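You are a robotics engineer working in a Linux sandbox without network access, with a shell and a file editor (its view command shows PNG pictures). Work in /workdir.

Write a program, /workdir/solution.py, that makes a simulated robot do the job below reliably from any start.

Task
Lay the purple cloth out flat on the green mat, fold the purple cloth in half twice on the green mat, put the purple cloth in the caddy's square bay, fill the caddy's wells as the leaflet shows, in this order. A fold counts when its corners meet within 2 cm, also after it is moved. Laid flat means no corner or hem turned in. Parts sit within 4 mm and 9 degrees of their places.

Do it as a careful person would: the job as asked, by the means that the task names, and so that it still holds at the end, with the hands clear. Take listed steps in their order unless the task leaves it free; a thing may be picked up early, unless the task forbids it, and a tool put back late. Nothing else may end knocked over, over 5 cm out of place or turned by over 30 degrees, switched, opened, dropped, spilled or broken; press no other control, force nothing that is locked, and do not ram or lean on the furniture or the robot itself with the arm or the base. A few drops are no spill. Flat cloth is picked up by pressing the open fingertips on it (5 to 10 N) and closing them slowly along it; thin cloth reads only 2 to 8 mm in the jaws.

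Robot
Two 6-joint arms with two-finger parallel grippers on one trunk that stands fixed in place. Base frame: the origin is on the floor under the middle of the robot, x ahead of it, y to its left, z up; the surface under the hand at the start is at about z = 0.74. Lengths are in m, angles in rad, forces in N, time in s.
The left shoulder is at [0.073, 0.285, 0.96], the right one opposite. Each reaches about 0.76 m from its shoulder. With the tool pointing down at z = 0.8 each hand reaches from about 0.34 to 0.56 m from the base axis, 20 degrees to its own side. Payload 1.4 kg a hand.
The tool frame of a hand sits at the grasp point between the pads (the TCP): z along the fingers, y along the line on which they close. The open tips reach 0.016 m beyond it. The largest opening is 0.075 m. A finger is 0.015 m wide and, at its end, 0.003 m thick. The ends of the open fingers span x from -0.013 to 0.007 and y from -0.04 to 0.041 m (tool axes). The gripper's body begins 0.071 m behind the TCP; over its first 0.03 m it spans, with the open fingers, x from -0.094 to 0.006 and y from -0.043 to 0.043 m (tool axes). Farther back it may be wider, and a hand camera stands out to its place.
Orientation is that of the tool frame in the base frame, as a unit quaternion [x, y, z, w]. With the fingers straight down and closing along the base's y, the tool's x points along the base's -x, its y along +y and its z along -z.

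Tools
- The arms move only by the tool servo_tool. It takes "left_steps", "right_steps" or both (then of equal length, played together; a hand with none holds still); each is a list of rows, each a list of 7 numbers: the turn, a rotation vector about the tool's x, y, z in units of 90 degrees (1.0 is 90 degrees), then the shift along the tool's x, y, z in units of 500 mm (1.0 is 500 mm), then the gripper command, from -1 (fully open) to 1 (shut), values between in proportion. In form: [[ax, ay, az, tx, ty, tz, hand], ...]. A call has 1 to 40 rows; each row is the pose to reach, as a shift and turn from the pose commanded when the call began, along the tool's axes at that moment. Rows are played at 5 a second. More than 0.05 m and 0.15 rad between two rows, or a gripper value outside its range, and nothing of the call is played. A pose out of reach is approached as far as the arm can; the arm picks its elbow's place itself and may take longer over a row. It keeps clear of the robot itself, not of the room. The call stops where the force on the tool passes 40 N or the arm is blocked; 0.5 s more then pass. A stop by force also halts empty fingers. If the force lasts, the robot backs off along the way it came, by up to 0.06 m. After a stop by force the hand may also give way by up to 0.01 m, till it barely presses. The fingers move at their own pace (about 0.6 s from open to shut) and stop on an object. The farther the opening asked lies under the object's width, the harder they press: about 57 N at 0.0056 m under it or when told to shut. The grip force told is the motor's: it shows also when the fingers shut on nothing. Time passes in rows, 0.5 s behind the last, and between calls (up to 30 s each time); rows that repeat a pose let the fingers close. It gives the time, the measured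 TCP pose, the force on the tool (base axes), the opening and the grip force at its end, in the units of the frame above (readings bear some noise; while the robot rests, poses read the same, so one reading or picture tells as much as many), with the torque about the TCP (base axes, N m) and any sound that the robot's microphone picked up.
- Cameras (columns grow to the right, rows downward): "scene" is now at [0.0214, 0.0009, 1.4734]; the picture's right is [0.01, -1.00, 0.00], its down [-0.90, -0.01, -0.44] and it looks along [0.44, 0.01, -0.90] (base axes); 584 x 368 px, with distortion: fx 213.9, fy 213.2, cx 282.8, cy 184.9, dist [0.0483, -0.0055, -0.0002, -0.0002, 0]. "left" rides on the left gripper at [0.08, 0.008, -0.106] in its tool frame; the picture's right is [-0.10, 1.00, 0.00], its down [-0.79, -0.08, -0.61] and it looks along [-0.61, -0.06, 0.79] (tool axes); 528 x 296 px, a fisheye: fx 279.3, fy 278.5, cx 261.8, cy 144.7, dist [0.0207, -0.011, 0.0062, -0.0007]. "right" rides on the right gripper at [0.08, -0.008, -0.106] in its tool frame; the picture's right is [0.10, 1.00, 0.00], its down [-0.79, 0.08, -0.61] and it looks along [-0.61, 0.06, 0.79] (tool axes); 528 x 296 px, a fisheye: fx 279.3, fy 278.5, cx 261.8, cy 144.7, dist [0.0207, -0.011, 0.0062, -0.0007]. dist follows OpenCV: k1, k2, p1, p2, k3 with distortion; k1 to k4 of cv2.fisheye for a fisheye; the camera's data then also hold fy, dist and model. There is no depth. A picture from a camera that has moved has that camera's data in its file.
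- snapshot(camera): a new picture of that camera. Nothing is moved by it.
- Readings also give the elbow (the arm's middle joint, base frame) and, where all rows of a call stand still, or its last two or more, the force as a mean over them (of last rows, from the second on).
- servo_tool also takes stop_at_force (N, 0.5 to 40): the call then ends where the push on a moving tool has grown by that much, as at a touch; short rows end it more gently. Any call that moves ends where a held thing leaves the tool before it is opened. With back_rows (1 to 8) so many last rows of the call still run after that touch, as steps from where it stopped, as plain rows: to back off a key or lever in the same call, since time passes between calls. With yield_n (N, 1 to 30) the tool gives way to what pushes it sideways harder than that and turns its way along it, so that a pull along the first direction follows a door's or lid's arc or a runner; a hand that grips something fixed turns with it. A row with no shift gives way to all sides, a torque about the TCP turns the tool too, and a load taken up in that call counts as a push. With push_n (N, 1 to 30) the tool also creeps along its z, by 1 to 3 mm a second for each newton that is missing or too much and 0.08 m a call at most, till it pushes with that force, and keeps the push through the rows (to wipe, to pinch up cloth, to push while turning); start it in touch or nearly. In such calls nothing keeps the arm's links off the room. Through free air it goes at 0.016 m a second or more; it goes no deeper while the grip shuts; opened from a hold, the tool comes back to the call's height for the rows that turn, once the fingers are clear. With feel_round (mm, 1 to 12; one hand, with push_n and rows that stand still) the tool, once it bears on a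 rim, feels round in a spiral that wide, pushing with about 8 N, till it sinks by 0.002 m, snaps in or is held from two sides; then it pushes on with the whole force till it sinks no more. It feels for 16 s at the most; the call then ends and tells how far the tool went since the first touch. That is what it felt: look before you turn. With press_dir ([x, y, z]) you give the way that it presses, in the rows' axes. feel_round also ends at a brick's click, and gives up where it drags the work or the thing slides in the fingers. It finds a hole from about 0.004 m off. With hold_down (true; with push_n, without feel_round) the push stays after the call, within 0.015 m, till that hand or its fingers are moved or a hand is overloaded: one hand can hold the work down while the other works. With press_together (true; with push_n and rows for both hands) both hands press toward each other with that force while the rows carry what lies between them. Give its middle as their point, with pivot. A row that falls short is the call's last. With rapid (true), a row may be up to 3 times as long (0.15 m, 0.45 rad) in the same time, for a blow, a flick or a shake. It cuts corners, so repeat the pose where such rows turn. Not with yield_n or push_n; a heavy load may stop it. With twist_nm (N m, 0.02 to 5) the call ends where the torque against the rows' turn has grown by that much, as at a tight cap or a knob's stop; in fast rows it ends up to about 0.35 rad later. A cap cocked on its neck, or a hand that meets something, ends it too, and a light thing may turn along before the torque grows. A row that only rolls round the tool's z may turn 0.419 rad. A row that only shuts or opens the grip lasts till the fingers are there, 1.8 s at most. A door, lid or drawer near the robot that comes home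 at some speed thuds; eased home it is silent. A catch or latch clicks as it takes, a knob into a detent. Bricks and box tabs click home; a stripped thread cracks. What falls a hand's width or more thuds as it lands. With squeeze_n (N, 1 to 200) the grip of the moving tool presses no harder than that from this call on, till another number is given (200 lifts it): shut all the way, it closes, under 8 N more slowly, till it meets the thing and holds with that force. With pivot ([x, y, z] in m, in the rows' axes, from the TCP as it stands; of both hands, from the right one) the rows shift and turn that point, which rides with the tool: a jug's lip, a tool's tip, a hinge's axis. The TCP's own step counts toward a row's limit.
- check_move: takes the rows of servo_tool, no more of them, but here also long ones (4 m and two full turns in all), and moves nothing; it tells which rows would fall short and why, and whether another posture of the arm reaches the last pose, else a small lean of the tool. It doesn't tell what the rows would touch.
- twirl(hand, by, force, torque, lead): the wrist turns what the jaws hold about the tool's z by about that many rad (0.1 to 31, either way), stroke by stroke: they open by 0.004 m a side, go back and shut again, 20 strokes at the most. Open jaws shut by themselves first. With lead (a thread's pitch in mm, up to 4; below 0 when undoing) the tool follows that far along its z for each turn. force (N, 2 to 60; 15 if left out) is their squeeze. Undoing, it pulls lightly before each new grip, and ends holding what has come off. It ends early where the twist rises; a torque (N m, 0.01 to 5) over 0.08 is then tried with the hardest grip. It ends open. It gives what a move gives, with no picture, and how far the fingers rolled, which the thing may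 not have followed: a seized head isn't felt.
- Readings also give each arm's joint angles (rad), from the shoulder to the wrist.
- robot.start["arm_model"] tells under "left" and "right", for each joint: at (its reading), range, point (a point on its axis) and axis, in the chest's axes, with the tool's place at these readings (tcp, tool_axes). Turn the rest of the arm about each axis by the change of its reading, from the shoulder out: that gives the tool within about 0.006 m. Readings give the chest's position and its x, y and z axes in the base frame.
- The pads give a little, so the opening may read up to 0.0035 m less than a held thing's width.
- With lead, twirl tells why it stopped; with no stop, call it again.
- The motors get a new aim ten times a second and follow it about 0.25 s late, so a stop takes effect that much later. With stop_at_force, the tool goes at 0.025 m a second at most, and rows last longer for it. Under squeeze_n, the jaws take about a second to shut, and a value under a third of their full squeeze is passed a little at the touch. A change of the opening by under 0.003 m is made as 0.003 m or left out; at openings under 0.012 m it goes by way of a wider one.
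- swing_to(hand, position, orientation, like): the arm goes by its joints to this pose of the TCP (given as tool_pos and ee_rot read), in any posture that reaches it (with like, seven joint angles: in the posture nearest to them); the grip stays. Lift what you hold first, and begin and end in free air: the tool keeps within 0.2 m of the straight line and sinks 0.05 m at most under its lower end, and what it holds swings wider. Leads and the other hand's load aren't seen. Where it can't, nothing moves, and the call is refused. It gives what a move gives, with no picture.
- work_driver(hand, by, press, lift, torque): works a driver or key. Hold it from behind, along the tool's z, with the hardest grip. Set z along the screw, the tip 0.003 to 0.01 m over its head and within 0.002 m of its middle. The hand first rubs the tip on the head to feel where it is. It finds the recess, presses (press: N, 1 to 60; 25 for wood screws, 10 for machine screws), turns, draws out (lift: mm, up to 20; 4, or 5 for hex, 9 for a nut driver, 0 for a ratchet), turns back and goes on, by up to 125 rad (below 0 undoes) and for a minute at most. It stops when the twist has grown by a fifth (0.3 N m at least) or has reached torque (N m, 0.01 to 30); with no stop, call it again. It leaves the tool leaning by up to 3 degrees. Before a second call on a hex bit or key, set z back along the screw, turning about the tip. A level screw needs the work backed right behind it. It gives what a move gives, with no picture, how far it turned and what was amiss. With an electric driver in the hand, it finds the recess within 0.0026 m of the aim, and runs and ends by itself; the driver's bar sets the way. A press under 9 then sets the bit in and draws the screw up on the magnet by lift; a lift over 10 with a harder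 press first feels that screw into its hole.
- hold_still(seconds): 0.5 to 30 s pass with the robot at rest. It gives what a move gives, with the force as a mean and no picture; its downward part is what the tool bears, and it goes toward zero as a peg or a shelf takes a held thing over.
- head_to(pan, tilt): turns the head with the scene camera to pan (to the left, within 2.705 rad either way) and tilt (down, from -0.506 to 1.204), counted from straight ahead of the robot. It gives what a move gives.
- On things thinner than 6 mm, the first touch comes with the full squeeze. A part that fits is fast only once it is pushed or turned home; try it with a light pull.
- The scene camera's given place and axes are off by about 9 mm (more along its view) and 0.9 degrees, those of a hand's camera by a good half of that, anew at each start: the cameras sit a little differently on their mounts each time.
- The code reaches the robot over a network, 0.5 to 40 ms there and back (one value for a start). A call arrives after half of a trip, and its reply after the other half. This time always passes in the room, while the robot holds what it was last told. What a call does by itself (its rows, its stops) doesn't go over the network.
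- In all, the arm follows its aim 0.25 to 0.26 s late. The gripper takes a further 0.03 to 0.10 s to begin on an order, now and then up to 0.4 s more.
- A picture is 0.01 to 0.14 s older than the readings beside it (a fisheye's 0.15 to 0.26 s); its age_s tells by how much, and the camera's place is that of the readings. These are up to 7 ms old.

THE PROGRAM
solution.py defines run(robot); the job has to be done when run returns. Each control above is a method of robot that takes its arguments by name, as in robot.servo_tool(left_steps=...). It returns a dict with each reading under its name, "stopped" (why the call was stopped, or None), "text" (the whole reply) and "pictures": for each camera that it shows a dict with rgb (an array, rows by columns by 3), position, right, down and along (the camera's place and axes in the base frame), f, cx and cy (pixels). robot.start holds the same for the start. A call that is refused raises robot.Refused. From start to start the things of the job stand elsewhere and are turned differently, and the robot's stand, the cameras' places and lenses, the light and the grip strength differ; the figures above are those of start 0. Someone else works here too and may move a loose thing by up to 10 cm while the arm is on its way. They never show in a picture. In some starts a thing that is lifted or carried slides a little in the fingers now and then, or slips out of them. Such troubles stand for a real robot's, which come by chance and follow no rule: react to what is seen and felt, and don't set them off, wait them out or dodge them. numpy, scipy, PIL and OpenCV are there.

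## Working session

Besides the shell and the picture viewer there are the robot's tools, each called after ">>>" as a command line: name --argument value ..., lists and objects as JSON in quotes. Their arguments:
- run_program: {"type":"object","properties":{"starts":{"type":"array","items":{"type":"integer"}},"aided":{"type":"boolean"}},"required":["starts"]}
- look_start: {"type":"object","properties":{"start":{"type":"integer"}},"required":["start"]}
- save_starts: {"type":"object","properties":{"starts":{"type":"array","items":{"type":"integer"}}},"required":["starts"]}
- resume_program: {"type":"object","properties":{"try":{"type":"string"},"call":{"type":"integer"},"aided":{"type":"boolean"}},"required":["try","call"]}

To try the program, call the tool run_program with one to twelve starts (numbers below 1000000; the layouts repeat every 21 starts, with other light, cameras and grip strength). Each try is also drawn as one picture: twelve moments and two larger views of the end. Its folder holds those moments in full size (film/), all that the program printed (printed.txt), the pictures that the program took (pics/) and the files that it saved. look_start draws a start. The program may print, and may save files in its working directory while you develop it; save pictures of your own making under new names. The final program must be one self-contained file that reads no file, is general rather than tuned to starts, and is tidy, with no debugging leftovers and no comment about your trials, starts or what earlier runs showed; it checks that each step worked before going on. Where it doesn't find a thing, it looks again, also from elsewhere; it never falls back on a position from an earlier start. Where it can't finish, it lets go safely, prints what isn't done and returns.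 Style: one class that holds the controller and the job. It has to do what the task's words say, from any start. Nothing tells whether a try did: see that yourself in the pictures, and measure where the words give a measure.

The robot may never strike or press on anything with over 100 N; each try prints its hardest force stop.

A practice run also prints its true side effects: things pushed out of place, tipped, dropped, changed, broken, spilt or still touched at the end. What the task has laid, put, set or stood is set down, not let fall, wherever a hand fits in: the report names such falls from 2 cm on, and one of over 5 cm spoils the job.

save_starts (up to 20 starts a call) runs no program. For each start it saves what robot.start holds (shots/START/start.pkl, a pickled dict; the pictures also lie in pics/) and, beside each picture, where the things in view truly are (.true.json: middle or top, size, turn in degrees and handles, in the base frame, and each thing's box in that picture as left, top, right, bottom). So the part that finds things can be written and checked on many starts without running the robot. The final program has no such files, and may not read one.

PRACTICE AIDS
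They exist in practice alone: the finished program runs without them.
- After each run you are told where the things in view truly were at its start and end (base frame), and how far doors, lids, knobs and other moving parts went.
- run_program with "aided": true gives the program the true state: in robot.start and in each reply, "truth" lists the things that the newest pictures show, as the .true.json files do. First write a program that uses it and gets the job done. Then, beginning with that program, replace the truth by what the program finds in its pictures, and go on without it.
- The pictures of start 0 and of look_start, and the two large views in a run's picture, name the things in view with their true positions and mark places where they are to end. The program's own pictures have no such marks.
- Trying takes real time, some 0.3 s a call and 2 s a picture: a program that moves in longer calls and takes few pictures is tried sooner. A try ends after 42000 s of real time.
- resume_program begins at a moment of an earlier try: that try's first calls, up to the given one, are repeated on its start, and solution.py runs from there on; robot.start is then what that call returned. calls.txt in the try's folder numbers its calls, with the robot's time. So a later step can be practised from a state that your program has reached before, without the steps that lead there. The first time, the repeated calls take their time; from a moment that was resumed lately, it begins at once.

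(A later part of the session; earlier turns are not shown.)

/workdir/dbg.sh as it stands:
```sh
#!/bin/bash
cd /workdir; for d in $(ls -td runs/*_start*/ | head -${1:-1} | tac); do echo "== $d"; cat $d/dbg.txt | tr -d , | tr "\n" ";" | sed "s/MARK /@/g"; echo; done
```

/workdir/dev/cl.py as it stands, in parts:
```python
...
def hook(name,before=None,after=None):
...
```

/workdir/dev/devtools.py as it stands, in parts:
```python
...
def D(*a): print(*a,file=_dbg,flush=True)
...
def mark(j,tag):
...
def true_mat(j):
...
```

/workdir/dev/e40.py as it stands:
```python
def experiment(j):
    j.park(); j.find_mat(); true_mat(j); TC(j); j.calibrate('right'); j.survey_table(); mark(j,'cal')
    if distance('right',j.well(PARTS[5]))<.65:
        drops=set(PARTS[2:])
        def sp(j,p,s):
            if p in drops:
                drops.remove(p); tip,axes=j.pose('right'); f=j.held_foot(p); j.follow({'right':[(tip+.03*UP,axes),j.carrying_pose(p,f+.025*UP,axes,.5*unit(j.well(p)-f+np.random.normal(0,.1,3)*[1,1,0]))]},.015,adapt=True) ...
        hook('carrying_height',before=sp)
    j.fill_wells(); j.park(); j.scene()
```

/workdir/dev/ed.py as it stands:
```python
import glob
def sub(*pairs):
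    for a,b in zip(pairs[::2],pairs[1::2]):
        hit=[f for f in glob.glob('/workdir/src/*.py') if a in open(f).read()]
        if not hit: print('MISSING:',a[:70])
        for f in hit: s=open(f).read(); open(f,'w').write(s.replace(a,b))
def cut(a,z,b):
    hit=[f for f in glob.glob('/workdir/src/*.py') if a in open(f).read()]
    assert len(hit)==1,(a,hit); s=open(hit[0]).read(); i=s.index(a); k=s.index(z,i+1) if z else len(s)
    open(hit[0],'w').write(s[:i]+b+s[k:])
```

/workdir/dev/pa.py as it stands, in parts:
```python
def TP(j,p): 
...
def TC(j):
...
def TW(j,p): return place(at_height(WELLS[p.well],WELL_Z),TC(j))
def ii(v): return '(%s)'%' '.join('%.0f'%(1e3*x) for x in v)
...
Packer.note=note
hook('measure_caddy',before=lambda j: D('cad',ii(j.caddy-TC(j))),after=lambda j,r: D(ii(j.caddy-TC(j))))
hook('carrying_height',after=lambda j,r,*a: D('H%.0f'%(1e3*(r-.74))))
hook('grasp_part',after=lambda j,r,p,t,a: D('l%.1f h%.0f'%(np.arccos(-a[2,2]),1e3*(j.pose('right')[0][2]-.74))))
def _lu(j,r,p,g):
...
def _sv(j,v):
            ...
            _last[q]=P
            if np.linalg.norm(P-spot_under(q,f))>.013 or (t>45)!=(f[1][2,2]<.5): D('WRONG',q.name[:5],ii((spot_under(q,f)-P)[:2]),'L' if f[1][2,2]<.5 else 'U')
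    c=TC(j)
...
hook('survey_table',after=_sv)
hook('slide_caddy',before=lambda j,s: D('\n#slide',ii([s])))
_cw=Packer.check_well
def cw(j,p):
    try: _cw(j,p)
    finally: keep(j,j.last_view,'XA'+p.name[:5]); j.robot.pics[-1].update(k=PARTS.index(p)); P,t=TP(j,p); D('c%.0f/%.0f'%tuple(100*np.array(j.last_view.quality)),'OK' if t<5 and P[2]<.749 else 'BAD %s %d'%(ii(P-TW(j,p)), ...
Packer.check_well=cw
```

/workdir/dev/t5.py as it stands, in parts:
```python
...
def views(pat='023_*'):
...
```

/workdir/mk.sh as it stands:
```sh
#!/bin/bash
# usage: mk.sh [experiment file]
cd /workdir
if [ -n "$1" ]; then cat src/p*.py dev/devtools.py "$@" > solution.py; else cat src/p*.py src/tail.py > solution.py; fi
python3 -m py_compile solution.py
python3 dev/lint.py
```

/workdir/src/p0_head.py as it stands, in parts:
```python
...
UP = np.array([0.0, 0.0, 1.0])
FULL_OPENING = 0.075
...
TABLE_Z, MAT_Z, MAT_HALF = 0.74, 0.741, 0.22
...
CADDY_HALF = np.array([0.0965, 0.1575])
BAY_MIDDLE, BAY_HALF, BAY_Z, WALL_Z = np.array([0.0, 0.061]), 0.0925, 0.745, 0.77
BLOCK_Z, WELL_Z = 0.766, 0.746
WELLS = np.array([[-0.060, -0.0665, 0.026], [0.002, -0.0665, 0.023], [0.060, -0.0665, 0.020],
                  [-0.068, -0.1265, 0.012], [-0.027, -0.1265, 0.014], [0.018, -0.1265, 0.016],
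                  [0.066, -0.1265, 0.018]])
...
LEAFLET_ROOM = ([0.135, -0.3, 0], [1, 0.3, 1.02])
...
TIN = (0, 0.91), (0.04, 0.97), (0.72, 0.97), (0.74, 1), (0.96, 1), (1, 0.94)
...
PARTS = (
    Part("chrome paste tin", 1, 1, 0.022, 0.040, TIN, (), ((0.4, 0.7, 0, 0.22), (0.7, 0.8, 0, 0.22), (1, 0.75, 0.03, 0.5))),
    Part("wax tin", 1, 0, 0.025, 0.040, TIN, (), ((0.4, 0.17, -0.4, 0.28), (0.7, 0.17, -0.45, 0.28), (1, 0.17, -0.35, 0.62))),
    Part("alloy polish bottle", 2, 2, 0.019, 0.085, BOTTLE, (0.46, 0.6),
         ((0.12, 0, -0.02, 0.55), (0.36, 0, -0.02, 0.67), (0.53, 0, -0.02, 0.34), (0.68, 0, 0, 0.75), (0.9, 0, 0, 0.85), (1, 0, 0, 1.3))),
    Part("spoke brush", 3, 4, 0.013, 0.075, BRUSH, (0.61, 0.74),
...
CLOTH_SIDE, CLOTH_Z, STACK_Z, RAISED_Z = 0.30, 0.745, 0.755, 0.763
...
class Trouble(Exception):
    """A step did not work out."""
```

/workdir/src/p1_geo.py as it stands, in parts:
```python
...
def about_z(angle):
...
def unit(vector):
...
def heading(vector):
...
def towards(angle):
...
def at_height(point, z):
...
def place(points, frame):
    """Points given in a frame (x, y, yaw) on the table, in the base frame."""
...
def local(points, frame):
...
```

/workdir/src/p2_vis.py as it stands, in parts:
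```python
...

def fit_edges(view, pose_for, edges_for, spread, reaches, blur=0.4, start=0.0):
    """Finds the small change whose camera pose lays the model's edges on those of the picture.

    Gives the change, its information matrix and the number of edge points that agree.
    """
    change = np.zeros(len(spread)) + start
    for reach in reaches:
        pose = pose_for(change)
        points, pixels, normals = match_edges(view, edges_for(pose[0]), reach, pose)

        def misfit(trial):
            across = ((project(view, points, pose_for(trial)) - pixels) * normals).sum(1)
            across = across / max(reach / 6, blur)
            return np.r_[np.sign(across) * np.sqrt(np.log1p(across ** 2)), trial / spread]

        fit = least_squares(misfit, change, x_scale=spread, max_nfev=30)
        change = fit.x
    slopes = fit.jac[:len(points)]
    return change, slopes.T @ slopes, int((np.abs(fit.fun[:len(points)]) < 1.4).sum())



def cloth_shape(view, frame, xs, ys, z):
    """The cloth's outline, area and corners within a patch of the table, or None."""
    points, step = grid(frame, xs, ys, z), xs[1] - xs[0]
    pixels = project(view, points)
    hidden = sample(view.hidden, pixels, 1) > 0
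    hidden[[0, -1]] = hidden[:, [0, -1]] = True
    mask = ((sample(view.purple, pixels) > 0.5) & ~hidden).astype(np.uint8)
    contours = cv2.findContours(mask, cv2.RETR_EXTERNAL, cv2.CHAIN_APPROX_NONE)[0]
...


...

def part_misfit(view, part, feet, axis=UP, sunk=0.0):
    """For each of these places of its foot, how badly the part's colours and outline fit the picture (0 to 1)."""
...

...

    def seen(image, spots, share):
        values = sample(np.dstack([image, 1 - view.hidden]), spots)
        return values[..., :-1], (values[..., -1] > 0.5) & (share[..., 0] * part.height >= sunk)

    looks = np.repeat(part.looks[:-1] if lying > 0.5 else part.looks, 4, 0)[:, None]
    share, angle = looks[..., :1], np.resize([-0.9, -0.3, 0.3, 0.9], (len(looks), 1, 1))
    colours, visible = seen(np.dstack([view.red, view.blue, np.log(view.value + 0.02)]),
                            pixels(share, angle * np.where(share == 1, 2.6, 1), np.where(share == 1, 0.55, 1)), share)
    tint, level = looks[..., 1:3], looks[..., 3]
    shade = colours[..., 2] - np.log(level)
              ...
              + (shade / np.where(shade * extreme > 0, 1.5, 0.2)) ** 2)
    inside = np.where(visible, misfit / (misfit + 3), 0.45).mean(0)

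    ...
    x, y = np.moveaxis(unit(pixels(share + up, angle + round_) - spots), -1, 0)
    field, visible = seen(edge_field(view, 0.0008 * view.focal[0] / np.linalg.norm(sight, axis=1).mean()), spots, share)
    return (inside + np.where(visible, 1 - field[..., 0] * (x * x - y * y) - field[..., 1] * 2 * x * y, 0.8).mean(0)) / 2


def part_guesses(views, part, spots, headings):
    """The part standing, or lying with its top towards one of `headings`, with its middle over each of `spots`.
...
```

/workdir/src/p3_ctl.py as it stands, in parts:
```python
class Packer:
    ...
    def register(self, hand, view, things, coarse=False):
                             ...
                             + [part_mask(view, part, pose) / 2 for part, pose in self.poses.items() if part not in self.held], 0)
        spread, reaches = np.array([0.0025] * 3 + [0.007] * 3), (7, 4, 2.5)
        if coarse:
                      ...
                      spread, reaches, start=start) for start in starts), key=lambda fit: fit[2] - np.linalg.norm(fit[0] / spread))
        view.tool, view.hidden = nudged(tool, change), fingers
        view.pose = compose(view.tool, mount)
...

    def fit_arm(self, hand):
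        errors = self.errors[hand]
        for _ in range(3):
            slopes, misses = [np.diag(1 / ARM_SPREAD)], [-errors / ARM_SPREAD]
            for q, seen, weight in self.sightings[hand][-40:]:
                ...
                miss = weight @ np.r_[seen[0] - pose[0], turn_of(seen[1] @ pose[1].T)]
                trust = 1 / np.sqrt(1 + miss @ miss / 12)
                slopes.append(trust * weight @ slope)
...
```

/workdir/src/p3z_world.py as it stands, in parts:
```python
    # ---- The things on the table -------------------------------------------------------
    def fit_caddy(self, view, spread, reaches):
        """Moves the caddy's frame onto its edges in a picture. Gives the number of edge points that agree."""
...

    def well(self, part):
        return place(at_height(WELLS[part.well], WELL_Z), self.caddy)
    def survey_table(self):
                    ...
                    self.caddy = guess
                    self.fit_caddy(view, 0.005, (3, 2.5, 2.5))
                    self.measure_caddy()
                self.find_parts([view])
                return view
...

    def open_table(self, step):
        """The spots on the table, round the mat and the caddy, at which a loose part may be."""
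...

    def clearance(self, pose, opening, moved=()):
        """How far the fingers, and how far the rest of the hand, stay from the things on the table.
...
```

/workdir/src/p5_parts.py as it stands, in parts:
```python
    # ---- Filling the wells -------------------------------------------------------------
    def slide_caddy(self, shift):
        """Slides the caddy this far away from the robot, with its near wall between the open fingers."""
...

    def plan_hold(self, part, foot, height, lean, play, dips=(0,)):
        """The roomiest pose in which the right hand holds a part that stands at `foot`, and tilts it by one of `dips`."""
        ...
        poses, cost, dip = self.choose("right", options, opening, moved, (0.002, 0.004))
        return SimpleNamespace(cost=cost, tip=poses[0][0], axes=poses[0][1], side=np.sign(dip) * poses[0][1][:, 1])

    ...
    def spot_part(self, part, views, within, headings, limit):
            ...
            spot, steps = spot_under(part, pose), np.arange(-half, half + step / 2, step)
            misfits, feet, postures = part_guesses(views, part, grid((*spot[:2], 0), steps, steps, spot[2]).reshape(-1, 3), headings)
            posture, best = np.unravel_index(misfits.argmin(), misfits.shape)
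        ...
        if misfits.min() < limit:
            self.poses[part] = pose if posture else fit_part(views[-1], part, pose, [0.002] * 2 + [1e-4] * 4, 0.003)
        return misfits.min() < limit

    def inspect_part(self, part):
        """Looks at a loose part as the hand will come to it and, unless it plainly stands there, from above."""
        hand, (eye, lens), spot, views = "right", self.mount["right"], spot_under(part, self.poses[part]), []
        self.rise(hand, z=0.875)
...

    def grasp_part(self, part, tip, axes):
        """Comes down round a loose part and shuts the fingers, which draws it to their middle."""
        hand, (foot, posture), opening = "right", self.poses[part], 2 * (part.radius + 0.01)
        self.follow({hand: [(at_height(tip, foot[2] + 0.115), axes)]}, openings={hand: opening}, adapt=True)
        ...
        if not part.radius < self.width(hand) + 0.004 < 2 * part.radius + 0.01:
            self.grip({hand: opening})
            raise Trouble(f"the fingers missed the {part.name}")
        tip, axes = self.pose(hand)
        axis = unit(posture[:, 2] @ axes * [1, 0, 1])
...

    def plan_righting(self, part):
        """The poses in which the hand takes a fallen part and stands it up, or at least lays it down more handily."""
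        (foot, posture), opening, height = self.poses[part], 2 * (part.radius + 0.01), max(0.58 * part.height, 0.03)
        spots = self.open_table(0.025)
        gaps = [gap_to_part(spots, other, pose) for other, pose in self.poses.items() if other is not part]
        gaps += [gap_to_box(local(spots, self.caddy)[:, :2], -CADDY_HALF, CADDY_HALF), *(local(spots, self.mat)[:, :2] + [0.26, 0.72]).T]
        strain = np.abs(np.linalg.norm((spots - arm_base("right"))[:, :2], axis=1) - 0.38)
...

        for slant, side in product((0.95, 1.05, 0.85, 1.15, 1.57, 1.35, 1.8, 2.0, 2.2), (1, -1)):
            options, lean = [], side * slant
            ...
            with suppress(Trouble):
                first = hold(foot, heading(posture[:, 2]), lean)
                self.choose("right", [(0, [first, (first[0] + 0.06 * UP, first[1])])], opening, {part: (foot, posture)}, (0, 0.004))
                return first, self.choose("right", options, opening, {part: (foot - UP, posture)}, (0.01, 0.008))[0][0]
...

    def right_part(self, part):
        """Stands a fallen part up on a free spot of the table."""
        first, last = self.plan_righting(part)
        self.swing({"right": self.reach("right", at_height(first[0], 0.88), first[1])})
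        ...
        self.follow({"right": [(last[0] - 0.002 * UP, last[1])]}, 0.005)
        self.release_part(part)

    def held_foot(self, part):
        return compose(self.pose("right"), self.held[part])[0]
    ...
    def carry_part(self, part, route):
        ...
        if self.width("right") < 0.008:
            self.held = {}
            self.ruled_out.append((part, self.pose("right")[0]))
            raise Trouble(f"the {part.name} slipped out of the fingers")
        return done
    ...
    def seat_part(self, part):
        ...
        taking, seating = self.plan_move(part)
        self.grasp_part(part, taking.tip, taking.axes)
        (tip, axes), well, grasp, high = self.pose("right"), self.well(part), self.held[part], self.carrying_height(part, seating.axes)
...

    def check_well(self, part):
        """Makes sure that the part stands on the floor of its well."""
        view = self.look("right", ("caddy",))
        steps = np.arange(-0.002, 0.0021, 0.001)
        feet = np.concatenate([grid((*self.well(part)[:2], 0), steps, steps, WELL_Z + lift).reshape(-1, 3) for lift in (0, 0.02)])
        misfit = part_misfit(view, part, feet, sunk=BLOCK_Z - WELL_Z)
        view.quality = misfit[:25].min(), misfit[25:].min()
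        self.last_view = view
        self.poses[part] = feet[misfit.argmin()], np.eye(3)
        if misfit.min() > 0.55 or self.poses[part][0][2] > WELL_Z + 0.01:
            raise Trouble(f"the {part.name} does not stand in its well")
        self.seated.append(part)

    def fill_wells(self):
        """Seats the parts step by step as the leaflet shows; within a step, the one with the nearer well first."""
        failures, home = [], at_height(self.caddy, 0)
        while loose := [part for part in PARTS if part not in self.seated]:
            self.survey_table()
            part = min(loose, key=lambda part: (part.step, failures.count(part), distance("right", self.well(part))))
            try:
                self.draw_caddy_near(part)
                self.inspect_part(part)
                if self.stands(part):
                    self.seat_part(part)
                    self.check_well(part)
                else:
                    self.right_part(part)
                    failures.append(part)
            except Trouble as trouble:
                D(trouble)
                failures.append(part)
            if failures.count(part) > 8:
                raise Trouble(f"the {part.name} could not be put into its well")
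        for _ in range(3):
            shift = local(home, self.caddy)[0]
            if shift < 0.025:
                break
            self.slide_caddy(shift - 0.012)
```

View /workdir/view/a.png

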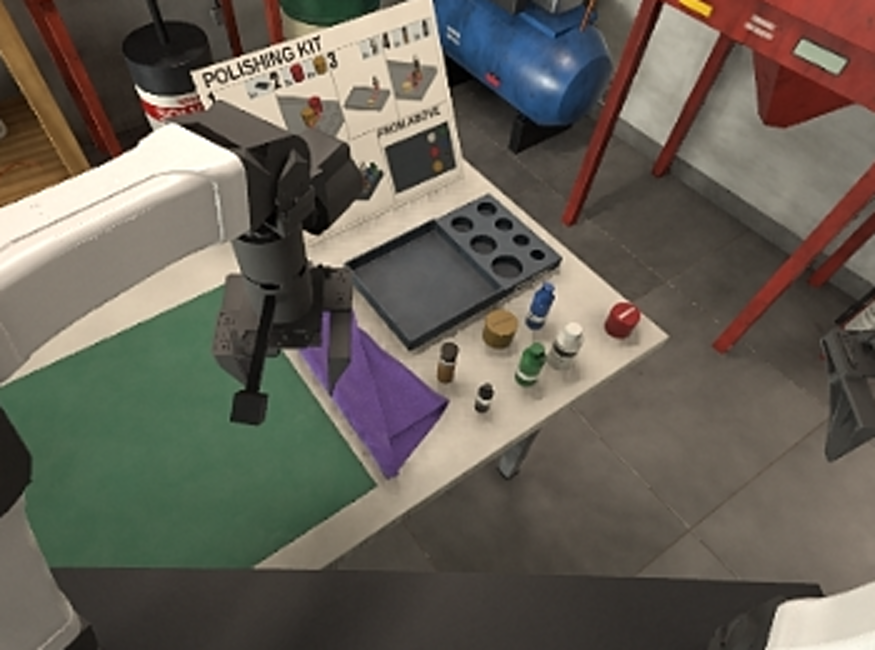

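```bash
cd /workdir/dev && cat > x.py <<'E'
from ed import *
cut('def fit_edges(','def cloth_shape','''def fit_edges(view, pose_for, edges_for, spread, reaches, blur=0.4, start=0.0):
    """Finds the small change whose camera pose lays the model's edges on those of the picture.

    Gives the change, its information matrix and the number of edge points that agree.
    """
    change = np.zeros(len(spread)) + start
    for reach in reaches:
        pose = pose_for(change)
        points, pixels, normals = match_edges(view, edges_for(pose[0]), reach, pose)

        def misfit(trial):
            across = ((project(view, points, pose_for(trial)) - pixels) * normals).sum(1)
            across = across / max(reach / 6, blur)
            return np.r_[np.sign(across) * np.sqrt(np.log1p(across ** 2)), trial / spread]

        fit = least_squares(misfit, change, x_scale=spread, max_nfev=30)
        change = fit.x
    slopes = fit.jac[:len(points)]
    return change, slopes.T @ slopes, int((np.abs(fit.fun[:len(points)]) < 1.4).sum())


def search_edges(view, pose_for, edges_for, spread, reaches, rings):
    """The best of the fits that start from no change, and from this many rings of level shifts round it."""
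    shifts = [0.007 * ring * towards(angle) for ring in range(rings + 1) for angle in np.linspace(0, 2 * np.pi, 5 * ring + 2)[1:]]
    fits = [fit_edges(view, pose_for, edges_for, spread, reaches, start=np.r_[shift, 0 * spread[3:]]) for shift in shifts]
    return max(fits, key=lambda fit: fit[2] - np.linalg.norm(fit[0] / spread))


''')
cut('        spread, reaches = np.array([0.0025] * 3','        view.tool, view.hidden','''        spread, reaches, rings = np.array([0.003] * 3 + [0.007] * 3), (7, 4, 2.5), 1 if "mat" in things else 2
        if coarse:
            spread, reaches, rings = np.array([0.015] * 3 + [0.05] * 3), (45, 30, 18, 10, 6, 3, 2.5), 0
        change, weight, view.support = search_edges(view, lambda change: compose(nudged(tool, change), mount),
                                                    lambda eye: self.landmarks(eye, things), spread, reaches, rings)
''')
sub('''    def fit_arm(self, hand):
        errors = self.errors[hand]
''','''    def fit_arm(self, hand):
        """Fits the arm's errors to its sightings, most closely in postures like the last one."""
        errors, last = self.errors[hand], self.sightings[hand][-1][0]
''','trust = 1 / np.sqrt(1 + miss @ miss / 12)','trust = 1 / np.sqrt(1 + miss @ miss / 12) / np.hypot(1, np.linalg.norm(q - last) / 0.3)')
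cut('    def fit_caddy','    def well(','''    def fit_caddy(self, view, reaches, rings=0):
        """Moves the caddy's frame onto its edges in a picture."""
        frame, given = self.caddy, view.pose

        def pose_for(change):
            return place(local(given[0], frame + change), frame), about_z(-change[2]) @ given[1]

        change, _, count = search_edges(view, pose_for, lambda eye: caddy_edges(frame, eye, self.seated),
                                        np.array([0.008, 0.008, 0.05]), reaches, rings)
        if count >= 20:
            self.caddy = frame + change
        self.poses.update({part: (self.well(part), np.eye(3)) for part in self.seated})

    def measure_caddy(self):
        """Refines the caddy's frame in a hand picture that also shows the mat."""
        self.rise("right")
        self.swing({"right": self.viewpoint("right", place([0, CADDY_HALF[1], WALL_Z], self.caddy), 0.38, 0, 0.885, 0.4)})
        view = self.look("right", ("mat",))
        self.fit_caddy(view, (9, 5, 2.5), 4)
        self.register("right", view, ("mat", "caddy"))
        self.fit_caddy(view, (2.5,))

''')
sub('self.fit_caddy(view, 0.005, (3, 2.5, 2.5))','self.fit_caddy(view, (3, 2.5, 2.5), 4)')
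cut('    def open_table','    def clearance','''    def table_spots(self, step):
        """The spots on the table, short of the leaflet, at which a part may be."""
        spots = grid(self.mat, np.arange(-0.274, 0.2, step), np.arange(-0.74, 0.22, step), TABLE_Z).reshape(-1, 3)
        return spots[gap_to_box(local(spots, self.caddy), *LEAFLET_ROOM) > 0.01]

    def resting(self, part, spots):
        """The spots at the height at which the part rests there: on the table, on the caddy or in a well."""
        inside = local(spots, self.caddy)[:, :2]
        wells = np.delete(WELLS, [other.well for other in self.seated], 0)
        wells = wells[wells[:, 2] > part.radius]
        heights = np.select([(cdist(inside, wells[:, :2]) < wells[:, 2] - part.radius + 0.002).any(1),
                             gap_to_box(inside, -CADDY_HALF, CADDY_HALF) > 0, inside[:, 1] > BAY_MIDDLE[1] - BAY_HALF],
                            [WELL_Z, TABLE_Z, STACK_Z], BLOCK_Z)
        return np.c_[spots[:, :2], heights]

    def find_parts(self, view):
        """Gives each loose part the pose in which it fits the picture best, the clearest part first."""
        table, guesses = self.table_spots(0.004), {}
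        for part in self.loose():
            misses, spots = [spot for missed, spot in self.ruled_out if missed is part], self.resting(part, table)
            spots = spots if misses else spots[spots[:, 2] == TABLE_Z]
            guesses[part] = misfits, _, _ = part_guesses([view], part, spots, np.arange(0, 6.2, 0.35) if misses else ())
            if part in self.poses:
                misfits += np.interp(np.linalg.norm((spots - spot_under(part, self.poses[part]))[:, :2], axis=1),
                                     [0.005, 0.02, 0.12, 0.3], [0, 0.02, 0.04, 0.08])
            for spot in misses[1:]:
                misfits += 0.06 * (np.linalg.norm(spots - spot, axis=1) < 0.025)
        while guesses:
            part = min(guesses, key=lambda part: guesses[part][0].min())
            misfits, feet, postures = guesses.pop(part)
            posture, spot = np.unravel_index(misfits.argmin(), misfits.shape)
            self.poses[part] = feet[posture][spot], postures[posture]
            for other, (misfits, feet, postures) in guesses.items():
                for row, foot, axes in zip(misfits, feet, postures):
                    core = foot + np.array([0.15, 0.5, 0.85])[:, None, None] * other.height * axes[:, 2]
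                    row[gap_to_part(core, part, self.poses[part]).min(0) < other.radius - 0.006] = 1

    def loose(self):
        return [part for part in PARTS if part not in self.seated]

''')
sub('self.find_parts([view])','self.find_parts(view)',
'def part_misfit(view, part, feet, axis=UP, sunk=0.0):','def part_misfit(view, part, feet, axis):',
'''    def seen(image, spots, share):
        values = sample(np.dstack([image, 1 - view.hidden]), spots)
        return values[..., :-1], (values[..., -1] > 0.5) & (share[..., 0] * part.height >= sunk)
''','''    def average(misfit, spots, share, unknown):
        sunk = (feet[:, 2] == WELL_Z) & (share[..., 0] * part.height < BLOCK_Z - WELL_Z)
        return np.select([sunk, sample(view.hidden, spots, 1) > 0.5], [0.65 * unknown + lying, unknown], misfit).mean(0)
''',
'''    colours, visible = seen(np.dstack([view.red, view.blue, np.log(view.value + 0.02)]),
                            pixels(share, angle * np.where(share == 1, 2.6, 1), np.where(share == 1, 0.55, 1)), share)
''','''    spots = pixels(share, angle * np.where(share == 1, 2.6, 1), np.where(share == 1, 0.55, 1))
    colours = sample(np.dstack([view.red, view.blue, np.log(view.value + 0.02)]), spots)
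''','inside = np.where(visible, misfit / (misfit + 3), 0.45).mean(0)','inside = average(misfit / (misfit + 3), spots, share, 0.45)',
'field, visible = seen(edge_field(view, 0.0008 * view.focal[0] / np.linalg.norm(sight, axis=1).mean()), spots, share)','field = sample(edge_field(view, 0.0008 * view.focal[0] / np.linalg.norm(sight, axis=1).mean()), spots)',
'np.where(visible, 1 - field[..., 0] * (x * x - y * y) - field[..., 1] * 2 * x * y, 0.8).mean(0)) / 2','average(1 - field[..., 0] * (x * x - y * y) - field[..., 1] * 2 * x * y, spots, share, 0.8)) / 2')

cut('    def slide_caddy','    def plan_hold','')
sub('''grid((*spot[:2], 0), steps, steps, spot[2]).reshape(-1, 3), headings)''','''spots, headings)''',
'''            misfits, feet, postures = part_guesses(views, part, spots''','''            spots = self.resting(part, grid((*spot[:2], 0), steps, steps, 0).reshape(-1, 3))
            misfits, feet, postures = part_guesses(views, part, spots''',
'''            self.poses[part] = pose if posture else fit_part(views[-1], part, pose, [0.002] * 2 + [1e-4] * 4, 0.003)
''','''            self.poses[part] = pose
            if np.linalg.norm(pose[0] - self.well(part)) < 0.004:
                self.seated.append(part)
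            elif not posture:
                self.poses[part] = fit_part(views[-1], part, pose, [0.002] * 2 + [1e-4] * 4, 0.003)
''',
'''    def grasp_part(self, part, tip, axes):
        """Comes down round a loose part''','''    def grasp_part(self, part, tip, axes, play=0.01):
        """Comes down round a part''','"right", self.poses[part], 2 * (part.radius + 0.01)','"right", self.poses[part], 2 * (part.radius + play)',
'''    def plan_righting(self, part):
        """The poses in which the hand takes a fallen part and stands it up, or at least lays it down more handily."""''',
'''    def plan_aside(self, part):
        """The poses in which the hand takes a part and stands it on a free spot, or at least lays it there more handily."""''',
'spots = self.open_table(0.025)','spots = self.table_spots(0.025)',
'gap_to_box(local(spots, self.caddy)[:, :2], -CADDY_HALF, CADDY_HALF), *(local','gap_to_box(local(spots, self.caddy)[:, :2], -CADDY_HALF - [0.1, 0], CADDY_HALF),\n                 *(local',
'''        for slant, side in product((0.95, 1.05, 0.85, 1.15, 1.57, 1.35, 1.8, 2.0, 2.2), (1, -1)):''',
'''        slants = (0.2, 0.4, 0.6, 0.8) if self.stands(part) else (0.95, 1.05, 0.85, 1.15, 1.57, 1.35, 1.8, 2.0, 2.2)
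        for slant, side in product(slants, (1, -1)):''',
'''                first = hold(foot, heading(posture[:, 2]), lean)
''','''                first = self.plan_hold(part, foot, height, lean, 0.01).pose if self.stands(part) else hold(foot, heading(posture[:, 2]), lean)
''','''    def right_part(self, part):
        """Stands a fallen part up on a free spot of the table."""
        first, last = self.plan_righting(part)''','''    def set_aside(self, part):
        """Stands a part that has fallen over, or is in the way, on a free spot of the table."""
        first, last = self.plan_aside(part)''',
'SimpleNamespace(cost=cost, tip=poses[0][0], axes=poses[0][1],','SimpleNamespace(cost=cost, pose=poses[0], axes=poses[0][1],',
'self.grasp_part(part, taking.tip, taking.axes)','self.grasp_part(part, *taking.pose)',
'''            self.held = {}
            self.ruled_out.append((part, self.pose("right")[0]))
''','''            self.poses[part] = self.resting(part, self.held_foot(part)[None])[0], np.eye(3)
            self.held = {}
            self.ruled_out.append((part, self.pose("right")[0] + UP))
''',
'''        self.release_part(part)
        raise Trouble(f"the {part.name} did not go''','''        self.release_part(part)
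        self.measure_caddy()
        raise Trouble(f"the {part.name} did not go''')
cut('    def check_well',None,'''    def check_well(self, part):
        """Makes sure that the part that was just let go stands on the floor of its well."""
        self.poses[part] = self.well(part), np.eye(3)
        self.spot_part(part, [self.look("right", ("caddy",))], 0.012, (), 0.56)
        if part not in self.seated:
            self.ruled_out.append((part, self.well(part) + UP))
            raise Trouble(f"the {part.name} does not stand in its well")

    def slide_caddy(self, shift):
        """Slides the caddy by the tin in its nearest well."""
        hand, tin, holds = "right", next(part for part in PARTS if part.well == 0), []
        self.measure_caddy()
        for lean in np.arange(0, 1.01, 0.1):
            with suppress(Trouble):
                hold = self.plan_hold(tin, self.well(tin), 0.034, lean, 0.006)
                holds.append((hold.cost + lean, [hold.pose, (hold.pose[0] + shift + 0.03 * unit(shift), hold.axes)]))
        tip, axes = self.choose(hand, holds, FULL_OPENING, room=(-1, -1))[0][0]
        self.hover({hand: (tip, axes)}, FULL_OPENING, rise=0.09)
        self.look(hand, ("caddy",))
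        self.grasp_part(tin, tip, axes, 0.006)
        self.seated.remove(tin)
        for _ in range(16):
            miss, (point, axes, _) = tip + shift - self.pose(hand)[0], forward(hand, self.command[hand])
            if miss @ unit(shift) < 0.004 or np.linalg.norm(self.reply[hand + "_force"]) > 28 or self.width(hand) < tin.radius:
                break
            step = at_height(miss * min(1, 0.015 / np.linalg.norm(miss)), miss[2])
            self.play({hand: [inverse(hand, (point + share * step, axes))[0] for share in (0.33, 0.67, 1)]})
        self.play({hand: np.linspace(self.command[hand], self.joints(hand), 4)[1:]})
        self.caddy[:2] += (self.held_foot(tin) - self.well(tin))[:2]
        self.release_part(tin)
        self.measure_caddy()
        self.hover({hand: (tip + shift, self.reach(hand, tip + shift, tool_axes(bearing(hand, tip), 0.2))[1])}, FULL_OPENING, rise=0.1)
        self.check_well(tin)

    def room_before_caddy(self):
        """How far the caddy can be drawn towards the robot, and the loose part that stops it."""
        front = outline(np.c_[CADDY_HALF * [[-1, -1.1], [-1, 1.1]], [0.75, 0.75]], 0.004, closed=False)[0]
        for room, part in product(np.arange(0, 0.12, 0.002), self.loose()):
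            if gap_to_part(place(front - [room, 0, 0], self.caddy), part, self.poses[part]).min() < 0.01 + 0.15 * room:
                break
        return room, part

    def advance(self, part):
        """Takes the next step towards seating a part; a well at the arm's limit is first drawn nearer."""
        excess = distance("right", self.well(part)) - (0.62 if part.profile is TIN else 0.65)
        room, nearest = self.room_before_caddy()
        far = excess > 0.025 and any(other.well == 0 for other in self.seated)
        if far and room > excess - 0.015:
            self.slide_caddy(-min(room, excess) * towards(self.caddy[2]))
            return
        part = nearest if far else part
        self.inspect_part(part)
        if part in self.seated:
            return
        if far or not self.stands(part):
            self.set_aside(part)
        else:
            self.seat_part(part)
            self.check_well(part)

    def fill_wells(self):
        """Seats the parts step by step as the leaflet shows; within a step, the one with the nearer well first."""
        tries, home = [], at_height(self.caddy, 0)
        while self.loose():
            self.survey_table()
            part = min(self.loose(), key=lambda part: (part.step, tries.count(part) // 3, distance("right", self.well(part))))
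            if tries.count(part) > 11:
                raise Trouble(f"the {part.name} could not be put into its well")
            tries.append(part)
            try:
                self.advance(part)
            except Trouble as trouble:
                D(trouble)
        for _ in range(3):
            shift = home - at_height(self.caddy, 0)
            if np.linalg.norm(shift) > 0.035:
                self.slide_caddy(shift - 0.02 * unit(shift))
''')
E
python3 x.py; python3 - <<'E'
s=open('/workdir/dev/pa.py').read()
s=s[:s.index("hook('slide_caddy'")]+'''hook('slide_caddy',before=lambda j,s: D('\\n#slide',ii(s[:2])))
hook('set_aside',before=lambda j,p: D('aside'))
_cw=Packer.check_well
def cw(j,p):
    try: _cw(j,p)
    finally: P,t=TP(j,p); D('OK' if t<5 and P[2]<.749 else 'BAD %s %d'%(ii(P-TW(j,p)),t))
Packer.check_well=cw
'''
s=s.replace("hook('carrying_height',after=lambda j,r,*a: D('H%.0f'%(1e3*(r-.74))))\n","").replace("before=lambda j: D('cad',ii(j.caddy-TC(j))),after=lambda j,r: D(ii(j.caddy-TC(j)))","after=lambda j,r: D('cad'+ii(j.caddy-TC(j)))").replace(">.013 or",">.025 or")
open('/workdir/dev/pa.py','w').write(s)
open('/workdir/dev/e40.py','w').write('''def experiment(j):
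    j.park(); j.find_mat(); true_mat(j); TC(j); j.calibrate('right'); j.survey_table(); mark(j,'cal')
    if distance('right',j.well(PARTS[5]))<.65:
        drops={PARTS[i] for i in np.random.choice(7,3,replace=False)}
        def sp(j,p,s):
            if p in drops:
                drops.remove(p); tip,axes=j.pose('right'); j.follow({'right':[(tip+np.random.uniform(0,.03)*UP+np.random.normal(0,.006,3)*[1,1,0],axes)]},.015,adapt=True); j.grip({'right':j.width('right')+.012}); j.poses[p]=j.resting(p,j.held_foot(p)[None])[0],np.eye(3); j.held={}; j.ruled_out.append((p,tip+UP)); raise Trouble('DROP')
        hook('line_up',before=sp)
    j.fill_wells(); j.park(); j.scene()
''')
E
cd /workdir && ./mk.sh dev/cl.py dev/pa.py dev/e40.py
```

```text
(no output)
```

>>> run_program --starts '[19,20,8,10]' --aided true

```text
start 19: the program ran to its end; ended at 306 s after 154 calls; force stops 0; side effects: none; picture: runs/074_start19/film.png
truly, at the start (base frame, m): purple cloth middle [0.477, 0.059, 0.749], its own corners [[0.584, 0.065, 0.762], [0.306, -0.009, 0.766], [0.357, 0.016, 0.748], [0.594, 0.184, 0.743]], 43% lying open; green mat top [0.352, 0.326, 0.741], turned -55.0 degrees; caddy's square bay top [0.651, -0.049, 0.745], turned -55.0 degrees; wax tin middle [0.549, -0.165, 0.76], turned -64.0 degrees; chrome paste tin middle [0.569, -0.356, 0.76], turned 127.0 degrees; alloy polish bottle middle [0.506, -0.255, 0.782], turned -2.0 degrees; touch-up paint bottle middle [0.423, -0.13, 0.77], turned 67.0 degrees; visor spray bottle middle [0.578, -0.227, 0.785], turned 84.0 degrees; saddle soap bottle middle [0.474, -0.201, 0.78], turned 53.0 degrees; spoke brush middle [0.474, -0.079, 0.777], turned 132.0 degrees
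truly, at the end (base frame, m):

start 20: the program ran to its end; ended at 371 s after 229 calls; force stops 0; side effects: none; picture: runs/074_start20/film.png
truly, at the start (base frame, m): purple cloth middle [0.516, -0.191, 0.749], its own corners [[0.617, -0.229, 0.762], [0.333, -0.183, 0.766], [0.389, -0.181, 0.748], [0.674, -0.124, 0.743]], 43% lying open; green mat top [0.511, 0.104, 0.741], turned -79.0 degrees; caddy's square bay top [0.631, -0.36, 0.745], turned -79.0 degrees; wax tin middle [0.493, -0.434, 0.76], turned -71.0 degrees; chrome paste tin middle [0.487, -0.528, 0.76], turned -114.0 degrees; alloy polish bottle middle [0.471, -0.35, 0.782], turned 72.0 degrees; touch-up paint bottle middle [0.429, -0.458, 0.77], turned 133.0 degrees; visor spray bottle middle [0.402, -0.535, 0.785], turned 51.0 degrees; saddle soap bottle middle [0.359, -0.311, 0.78], turned 93.0 degrees; spoke brush middle [0.479, -0.604, 0.777], turned 114.0 degrees
truly, at the end (base frame, m):

start 8: the program ran to its end; ended at 581 s after 342 calls; force stops 0; side effects: none; picture: runs/074_start8/film.png
truly, at the start (base frame, m): purple cloth middle [0.429, 0.107, 0.749], its own corners [[0.517, 0.046, 0.762], [0.253, 0.159, 0.766], [0.308, 0.148, 0.748], [0.598, 0.133, 0.743]], 43% lying open; green mat top [0.495, 0.394, 0.741], turned -93.0 degrees; caddy's square bay top [0.5, -0.085, 0.745], turned -93.0 degrees; wax tin middle [0.306, -0.125, 0.76], turned 164.0 degrees; chrome paste tin middle [0.352, -0.001, 0.76], turned 111.0 degrees; alloy polish bottle middle [0.244, -0.031, 0.782], turned 36.0 degrees; touch-up paint bottle middle [0.243, -0.194, 0.77], turned -21.0 degrees; visor spray bottle middle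 [0.348, -0.193, 0.785], turned 21.0 degrees; saddle soap bottle middle [0.261, -0.256, 0.78], turned -136.0 degrees; spoke brush middle [0.338, -0.313, 0.777], turned -81.0 degrees; caddy middle [0.496, -0.146, 0.755], turned -93.0 degrees
truly, at the end (base frame, m):

start 10: the program ran to its end; ended at 622 s after 361 calls; force stops 0; side effects: none; picture: runs/074_start10/film.png
truly, at the start (base frame, m): purple cloth middle [0.482, 0.069, 0.749], its own corners [[0.571, 0.008, 0.762], [0.306, 0.12, 0.766], [0.362, 0.109, 0.748], [0.652, 0.096, 0.743]], 43% lying open; green mat top [0.548, 0.356, 0.741], turned -93.0 degrees; caddy's square bay top [0.554, -0.123, 0.745], turned -93.0 degrees; wax tin middle [0.314, -0.125, 0.76], turned -27.0 degrees; chrome paste tin middle [0.35, -0.248, 0.76], turned -39.0 degrees; alloy polish bottle middle [0.312, -0.05, 0.782], turned 32.0 degrees; touch-up paint bottle middle [0.354, -0.328, 0.77], turned 153.0 degrees; visor spray bottle middle [0.404, -0.327, 0.785], turned -62.0 degrees; saddle soap bottle middle [0.417, -0.05, 0.78], turned 150.0 degrees; spoke brush middle [0.394, -0.154, 0.777], turned 117.0 degrees; caddy middle [0.551, -0.184, 0.755], turned -93.0 degrees; polishing kit leaflet middle [0.779, -0.16, 0.873], turned -96.0 degrees
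truly, at the end (base frame, m):
```

```bash
cd /workdir && ./dbg.sh 4 | sed 's/;#/\n#/g' | cut -c1-200 | awk '/^==/{n=0} n++<34' | tr '\n' ' ' | sed 's/== /\n== /g'
```

```text
== runs/074_start19/ cad(-3 0 3);@cal 26 t 41; #wax t q39;l0.7 h24;n57(-0 -1);9;3;0; #wax t q38;OK; #visor q24;aside;l0.4 h41;MOVED visor (-240 181) 95;WRONG visor (-36 -6) U; #spoke q22;aside;l0.2 h33;MOVED spoke (-82 79) 2;WRONG visor (-36 -6) U; #slide (-54 -39);cad(-2 -0 4);the right hand has no pose with enough room;WRONG visor (-36 -6) U; #slide (-55 -40);cad(-2 -0 3);the right hand has no pose with enough room;WRONG visor (-36 -6) U; #slide (-55 -39);cad(-2 -1 4);the right hand has no pose with enough room;WRONG visor (-36 -6) U; #slide (-55 -40);cad(-2 -1 4);the right hand has no pose with enough room;WRONG visor (-36 -6) U; #slide (-55 -40);cad(-2 -0 2);the right hand has no pose with enough room;WRONG visor (-36 -6) U; #slide (-54 -39);cad(-2 0 5);the right hand has no pose with enough room;WRONG visor (-36 -6) U; #slide (-55 -40);cad(-2 -1 2);the right hand has no pose with enough room;WRONG visor (-36 -6) U; #slide (-55 -39);cad(-2 0 2);the right hand has no pose with enough room;WRONG visor (-36 -6) U; #slide (-54 -39);cad(-2 -0 3);the right hand has no pose with enough room;WRONG visor (-36 -6) U; #slide (-54 -39);cad(-3 -0 3);the right hand has no pose with enough room;WRONG visor (-36 -6) U;EXC Trouble('the chrome paste tin could not be put into its well') ['experiment:1948' 'fill_wells:1820' 
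== runs/074_start20/ cad(-1 2 2);@cal 26 t 38; #wax t q14;l0.4 h23;n82(1 -1);17;16;16;n79(1 -2);15;14;14;n85(1 -2);16;15;15;n85(1 -2);17;15;15;n82(3 -2);16;15;15;n89(2 -2);15;15;15;cad(-2 3 2);the wax tin did not go into its well; #wax t q12;l0.4 h23;n86(0 -1);11;5;-1; #wax t q37;OK; #chrom q18;l0.7 h25;n71(-1 1);9;4;-0; #chrom q32;OK; #slide (-22 -4);cad(-1 2 1);the right hand has no pose with enough room; #slide (-24 -4);cad(-3 3 4);the right hand has no pose with enough room; #slide (-22 -4);cad(-2 3 -3);the right hand has no pose with enough room; #slide (-24 -4);cad(-1 2 -2);the right hand has no pose with enough room; #slide (-24 -4);cad(-1 2 1);the right hand has no pose with enough room; #slide (-24 -4);cad(-2 3 -8);the right hand has no pose with enough room; #slide (-24 -4);cad(-2 2 -1);the right hand has no pose with enough room; #slide (-24 -4);cad(-2 2 -0);the right hand has no pose with enough room; #slide (-22 -4);cad(-1 1 -1);the right hand has no pose with enough room; #slide (-24 -4);cad(-2 2 1);the right hand has no pose with enough room; #slide (-22 -4);cad(-0 0 -2);the right hand has no pose with enough room; #slide (-24 -4);cad(-2 2 -2);the right hand has no pose with enough room;EXC Trouble('the alloy polish bottle could not be put into its well') ['experiment:1948' 'fill_wells:1820'];@end 223 t 363; 
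== runs/074_start10/ cad(-2 -0 10);@cal 26 t 42; #wax t q18;l0.2 h24;n74(1 -1);10;4;-0; #wax t q39;OK;MOVED alloy (-1 5) 0; #chrom q21;l0.2 h23;n52(1 -0);12;0;0; #chrom q34;OK; #alloy q27;l0.3 h24;DROP;MOVED alloy (278 -202) 0; #alloy q36;l0.3 h49;n41(0 0);7;1;2; #alloy q34;OK; #touch q29;l0.2 h24;DROP;MOVED touch (147 24) 90;WRONG touch (-0 -2) L; #touch q37L;aside;l0.0 h26;MOVED touch (-115 373) 90; #touch q42L;aside;l0.0 h6;MOVED touch (-6 4) 89; #spoke q23;l0.2 h23;n42(-1 -1);14;4;-0; #spoke q35;OK;WRONG touch (194 -439) L; #touch q52L;aside;the fingers missed the touch-up paint bottle;WRONG touch (194 -439) L; #touch q53L;aside;the fingers missed the touch-up paint bottle;WRONG touch (194 -439) L; #touch q53L;aside;the fingers missed the touch-up paint bottle;WRONG touch (194 -439) L; #touch q53L;aside;the fingers missed the touch-up paint bottle;WRONG touch (190 -439) L; #touch q52L;aside;the fingers missed the touch-up paint bottle;WRONG touch (194 -439) L; #touch q53L;aside;the fingers missed the touch-up paint bottle;WRONG touch (194 -439) L; #touch q54L;aside;the fingers missed the touch-up paint bottle;WRONG touch (194 -439) L; #touch q52L;aside;the fingers missed the touch-up paint bottle;WRONG touch (194 -439) L; #touch q55L;aside;the fingers missed the touch-up paint bottle;WRONG touch (194 -439) L;EXC Trouble('the touch-up paint bottle could not be put into its well') ['experiment:1948' 'fill_wells:1820'];@e 
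== runs/074_start8/ cad(-1 -1 5);@cal 26 t 42; #wax t q14;l0.2 h23;DROP;MOVED wax t (122 -84) 35;WRONG wax t (-6 2) L; #wax t q24L;aside;l0.0 h41;MOVED wax t (-99 323) 8; #wax t q38;l0.2 h24;n77(-6 -2);13;12F9;12;n84(-7 -2);11;10;9F10; #wax t q41;BAD (-5 1 -7) 33;the wax tin does not stand in its well;MOVED wax t (99 -322) 33;WRONG wax t (-6 1) L; #chrom q19;l0.2 h24;n64(-0 -1);14;3;-0; #chrom q32;OK;WRONG wax t (-6 1) L; #wax t q24L;aside;l0.0 h41;MOVED wax t (-98 320) 8; #wax t q38;l0.2 h24;n91(-5 -2);14;11;11;n84(-6 -2);12;10;9F12; #wax t q42;BAD (-3 0 -7) 30;the wax tin does not stand in its well;MOVED wax t (100 -321) 30;WRONG wax t (-4 2) L; #wax t q30L;aside;the hand has no way to stand the wax tin up;WRONG wax t (3 -3) L; #wax t q29L;aside;the hand has no way to stand the wax tin up;WRONG wax t (-4 2) L; #wax t q29L;aside;l0.0 h41;MOVED wax t (-101 321) 8; #wax t q39;l0.2 h23;n85(-6 -2);14;12F8;12;n85(-6 -1);13;11;10F11; #wax t q39;BAD (-4 0 -6) 31;the wax tin does not stand in its well;MOVED wax t (100 -321) 31;WRONG wax t (-7 2) L; #wax t q24L;aside;l0.0 h41;MOVED wax t (-96 311) 6; #wax t q34;l0.2 h23;n92(-6 -2);14;12F8;12;n82(-6 -1);12;10;9F9; #wax t q41;BAD (-3 0 -7) 30;the wax tin does not stand in its well;MOVED wax t (97 -311) 30;WRONG wax t (-4 2) L; #wax t q28L;aside;l0.0 h41;MOVED wax t (-102 320) 7;EXC Trouble('the wax tin could not be put into its well') ['experiment:1948' 'fill_wells:1820'];@end 336 t 570; 
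```

```bash
cd /workdir/dev && cat > x.py <<'E'
from ed import *
sub('self.plan_hold(tin, self.well(tin), 0.034, lean, 0.006)','self.plan_hold(tin, self.well(tin), 0.0375, lean, 0.006)',
'''            self.grip({hand: opening})
            raise Trouble(f"the fingers missed the {part.name}")''','''            self.grip({hand: opening})
            self.ruled_out.append((part, spot_under(part, self.poses[part])))
            raise Trouble(f"the fingers missed the {part.name}")''')
E
python3 x.py; cat >> e40.py <<'E'
_ts=Packer.table_spots
def ts(j,step):
    s=_ts(j,step); m=local(s,j.mat)
    return s if step<.02 else s[(m[:,1]>-.17)|(m[:,1]<-.42)]
Packer.table_spots=ts
E
cd /workdir; cat > d2.sh <<'E'
#!/bin/bash
cd /workdir; ./dbg.sh $1 | sed 's/;#/\n#/g' | cut -c1-${3:-200} | awk -v N=${2:-30} '/^==/{n=0} n++<N' | tr '\n' ' ' | sed 's/== runs/\n/g; s/the //g; s/ bottle//g'
E
chmod +x d2.sh; ./mk.sh dev/cl.py dev/pa.py dev/e40.py
```

```text
(no output)
```

>>> run_program --starts '[19,20,8]' --aided true

```text
start 19: the program ran to its end; ended at 200 s after 125 calls; force stops 0; side effects: none; picture: runs/075_start19/film.png
truly, at the start (base frame, m): purple cloth middle [0.477, 0.059, 0.749], its own corners [[0.584, 0.065, 0.762], [0.306, -0.009, 0.766], [0.357, 0.016, 0.748], [0.594, 0.184, 0.743]], 43% lying open; green mat top [0.352, 0.326, 0.741], turned -55.0 degrees; caddy's square bay top [0.651, -0.049, 0.745], turned -55.0 degrees; wax tin middle [0.549, -0.165, 0.76], turned -64.0 degrees; chrome paste tin middle [0.569, -0.356, 0.76], turned 127.0 degrees; alloy polish bottle middle [0.506, -0.255, 0.782], turned -2.0 degrees; touch-up paint bottle middle [0.423, -0.13, 0.77], turned 67.0 degrees; visor spray bottle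 middle [0.578, -0.227, 0.785], turned 84.0 degrees; saddle soap bottle middle [0.474, -0.201, 0.78], turned 53.0 degrees; spoke brush middle [0.474, -0.079, 0.777], turned 132.0 degrees
truly, at the end (base frame, m):

start 20: the program ran to its end; ended at 154 s after 106 calls; force stops 0; side effects: none; picture: runs/075_start20/film.png
truly, at the start (base frame, m): purple cloth middle [0.516, -0.191, 0.749], its own corners [[0.617, -0.229, 0.762], [0.333, -0.183, 0.766], [0.389, -0.181, 0.748], [0.674, -0.124, 0.743]], 43% lying open; green mat top [0.511, 0.104, 0.741], turned -79.0 degrees; caddy's square bay top [0.631, -0.36, 0.745], turned -79.0 degrees; wax tin middle [0.493, -0.434, 0.76], turned -71.0 degrees; chrome paste tin middle [0.487, -0.528, 0.76], turned -114.0 degrees; alloy polish bottle middle [0.471, -0.35, 0.782], turned 72.0 degrees; touch-up paint bottle middle [0.429, -0.458, 0.77], turned 133.0 degrees; visor spray bottle middle [0.402, -0.535, 0.785], turned 51.0 degrees; saddle soap bottle middle [0.359, -0.311, 0.78], turned 93.0 degrees; spoke brush middle [0.479, -0.604, 0.777], turned 114.0 degrees
truly, at the end (base frame, m):

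start 8: the program ran to its end; ended at 784 s after 365 calls; force stops 0; side effects: none; picture: runs/075_start8/film.png
truly, at the start (base frame, m): purple cloth middle [0.429, 0.107, 0.749], its own corners [[0.517, 0.046, 0.762], [0.253, 0.159, 0.766], [0.308, 0.148, 0.748], [0.598, 0.133, 0.743]], 43% lying open; green mat top [0.495, 0.394, 0.741], turned -93.0 degrees; caddy's square bay top [0.5, -0.085, 0.745], turned -93.0 degrees; wax tin middle [0.306, -0.125, 0.76], turned 164.0 degrees; chrome paste tin middle [0.352, -0.001, 0.76], turned 111.0 degrees; alloy polish bottle middle [0.244, -0.031, 0.782], turned 36.0 degrees; touch-up paint bottle middle [0.243, -0.194, 0.77], turned -21.0 degrees; visor spray bottle middle [0.348, -0.193, 0.785], turned 21.0 degrees; saddle soap bottle middle [0.261, -0.256, 0.78], turned -136.0 degrees; spoke brush middle [0.338, -0.313, 0.777], turned -81.0 degrees; caddy middle [0.496, -0.146, 0.755], turned -93.0 degrees
truly, at the end (base frame, m):
```

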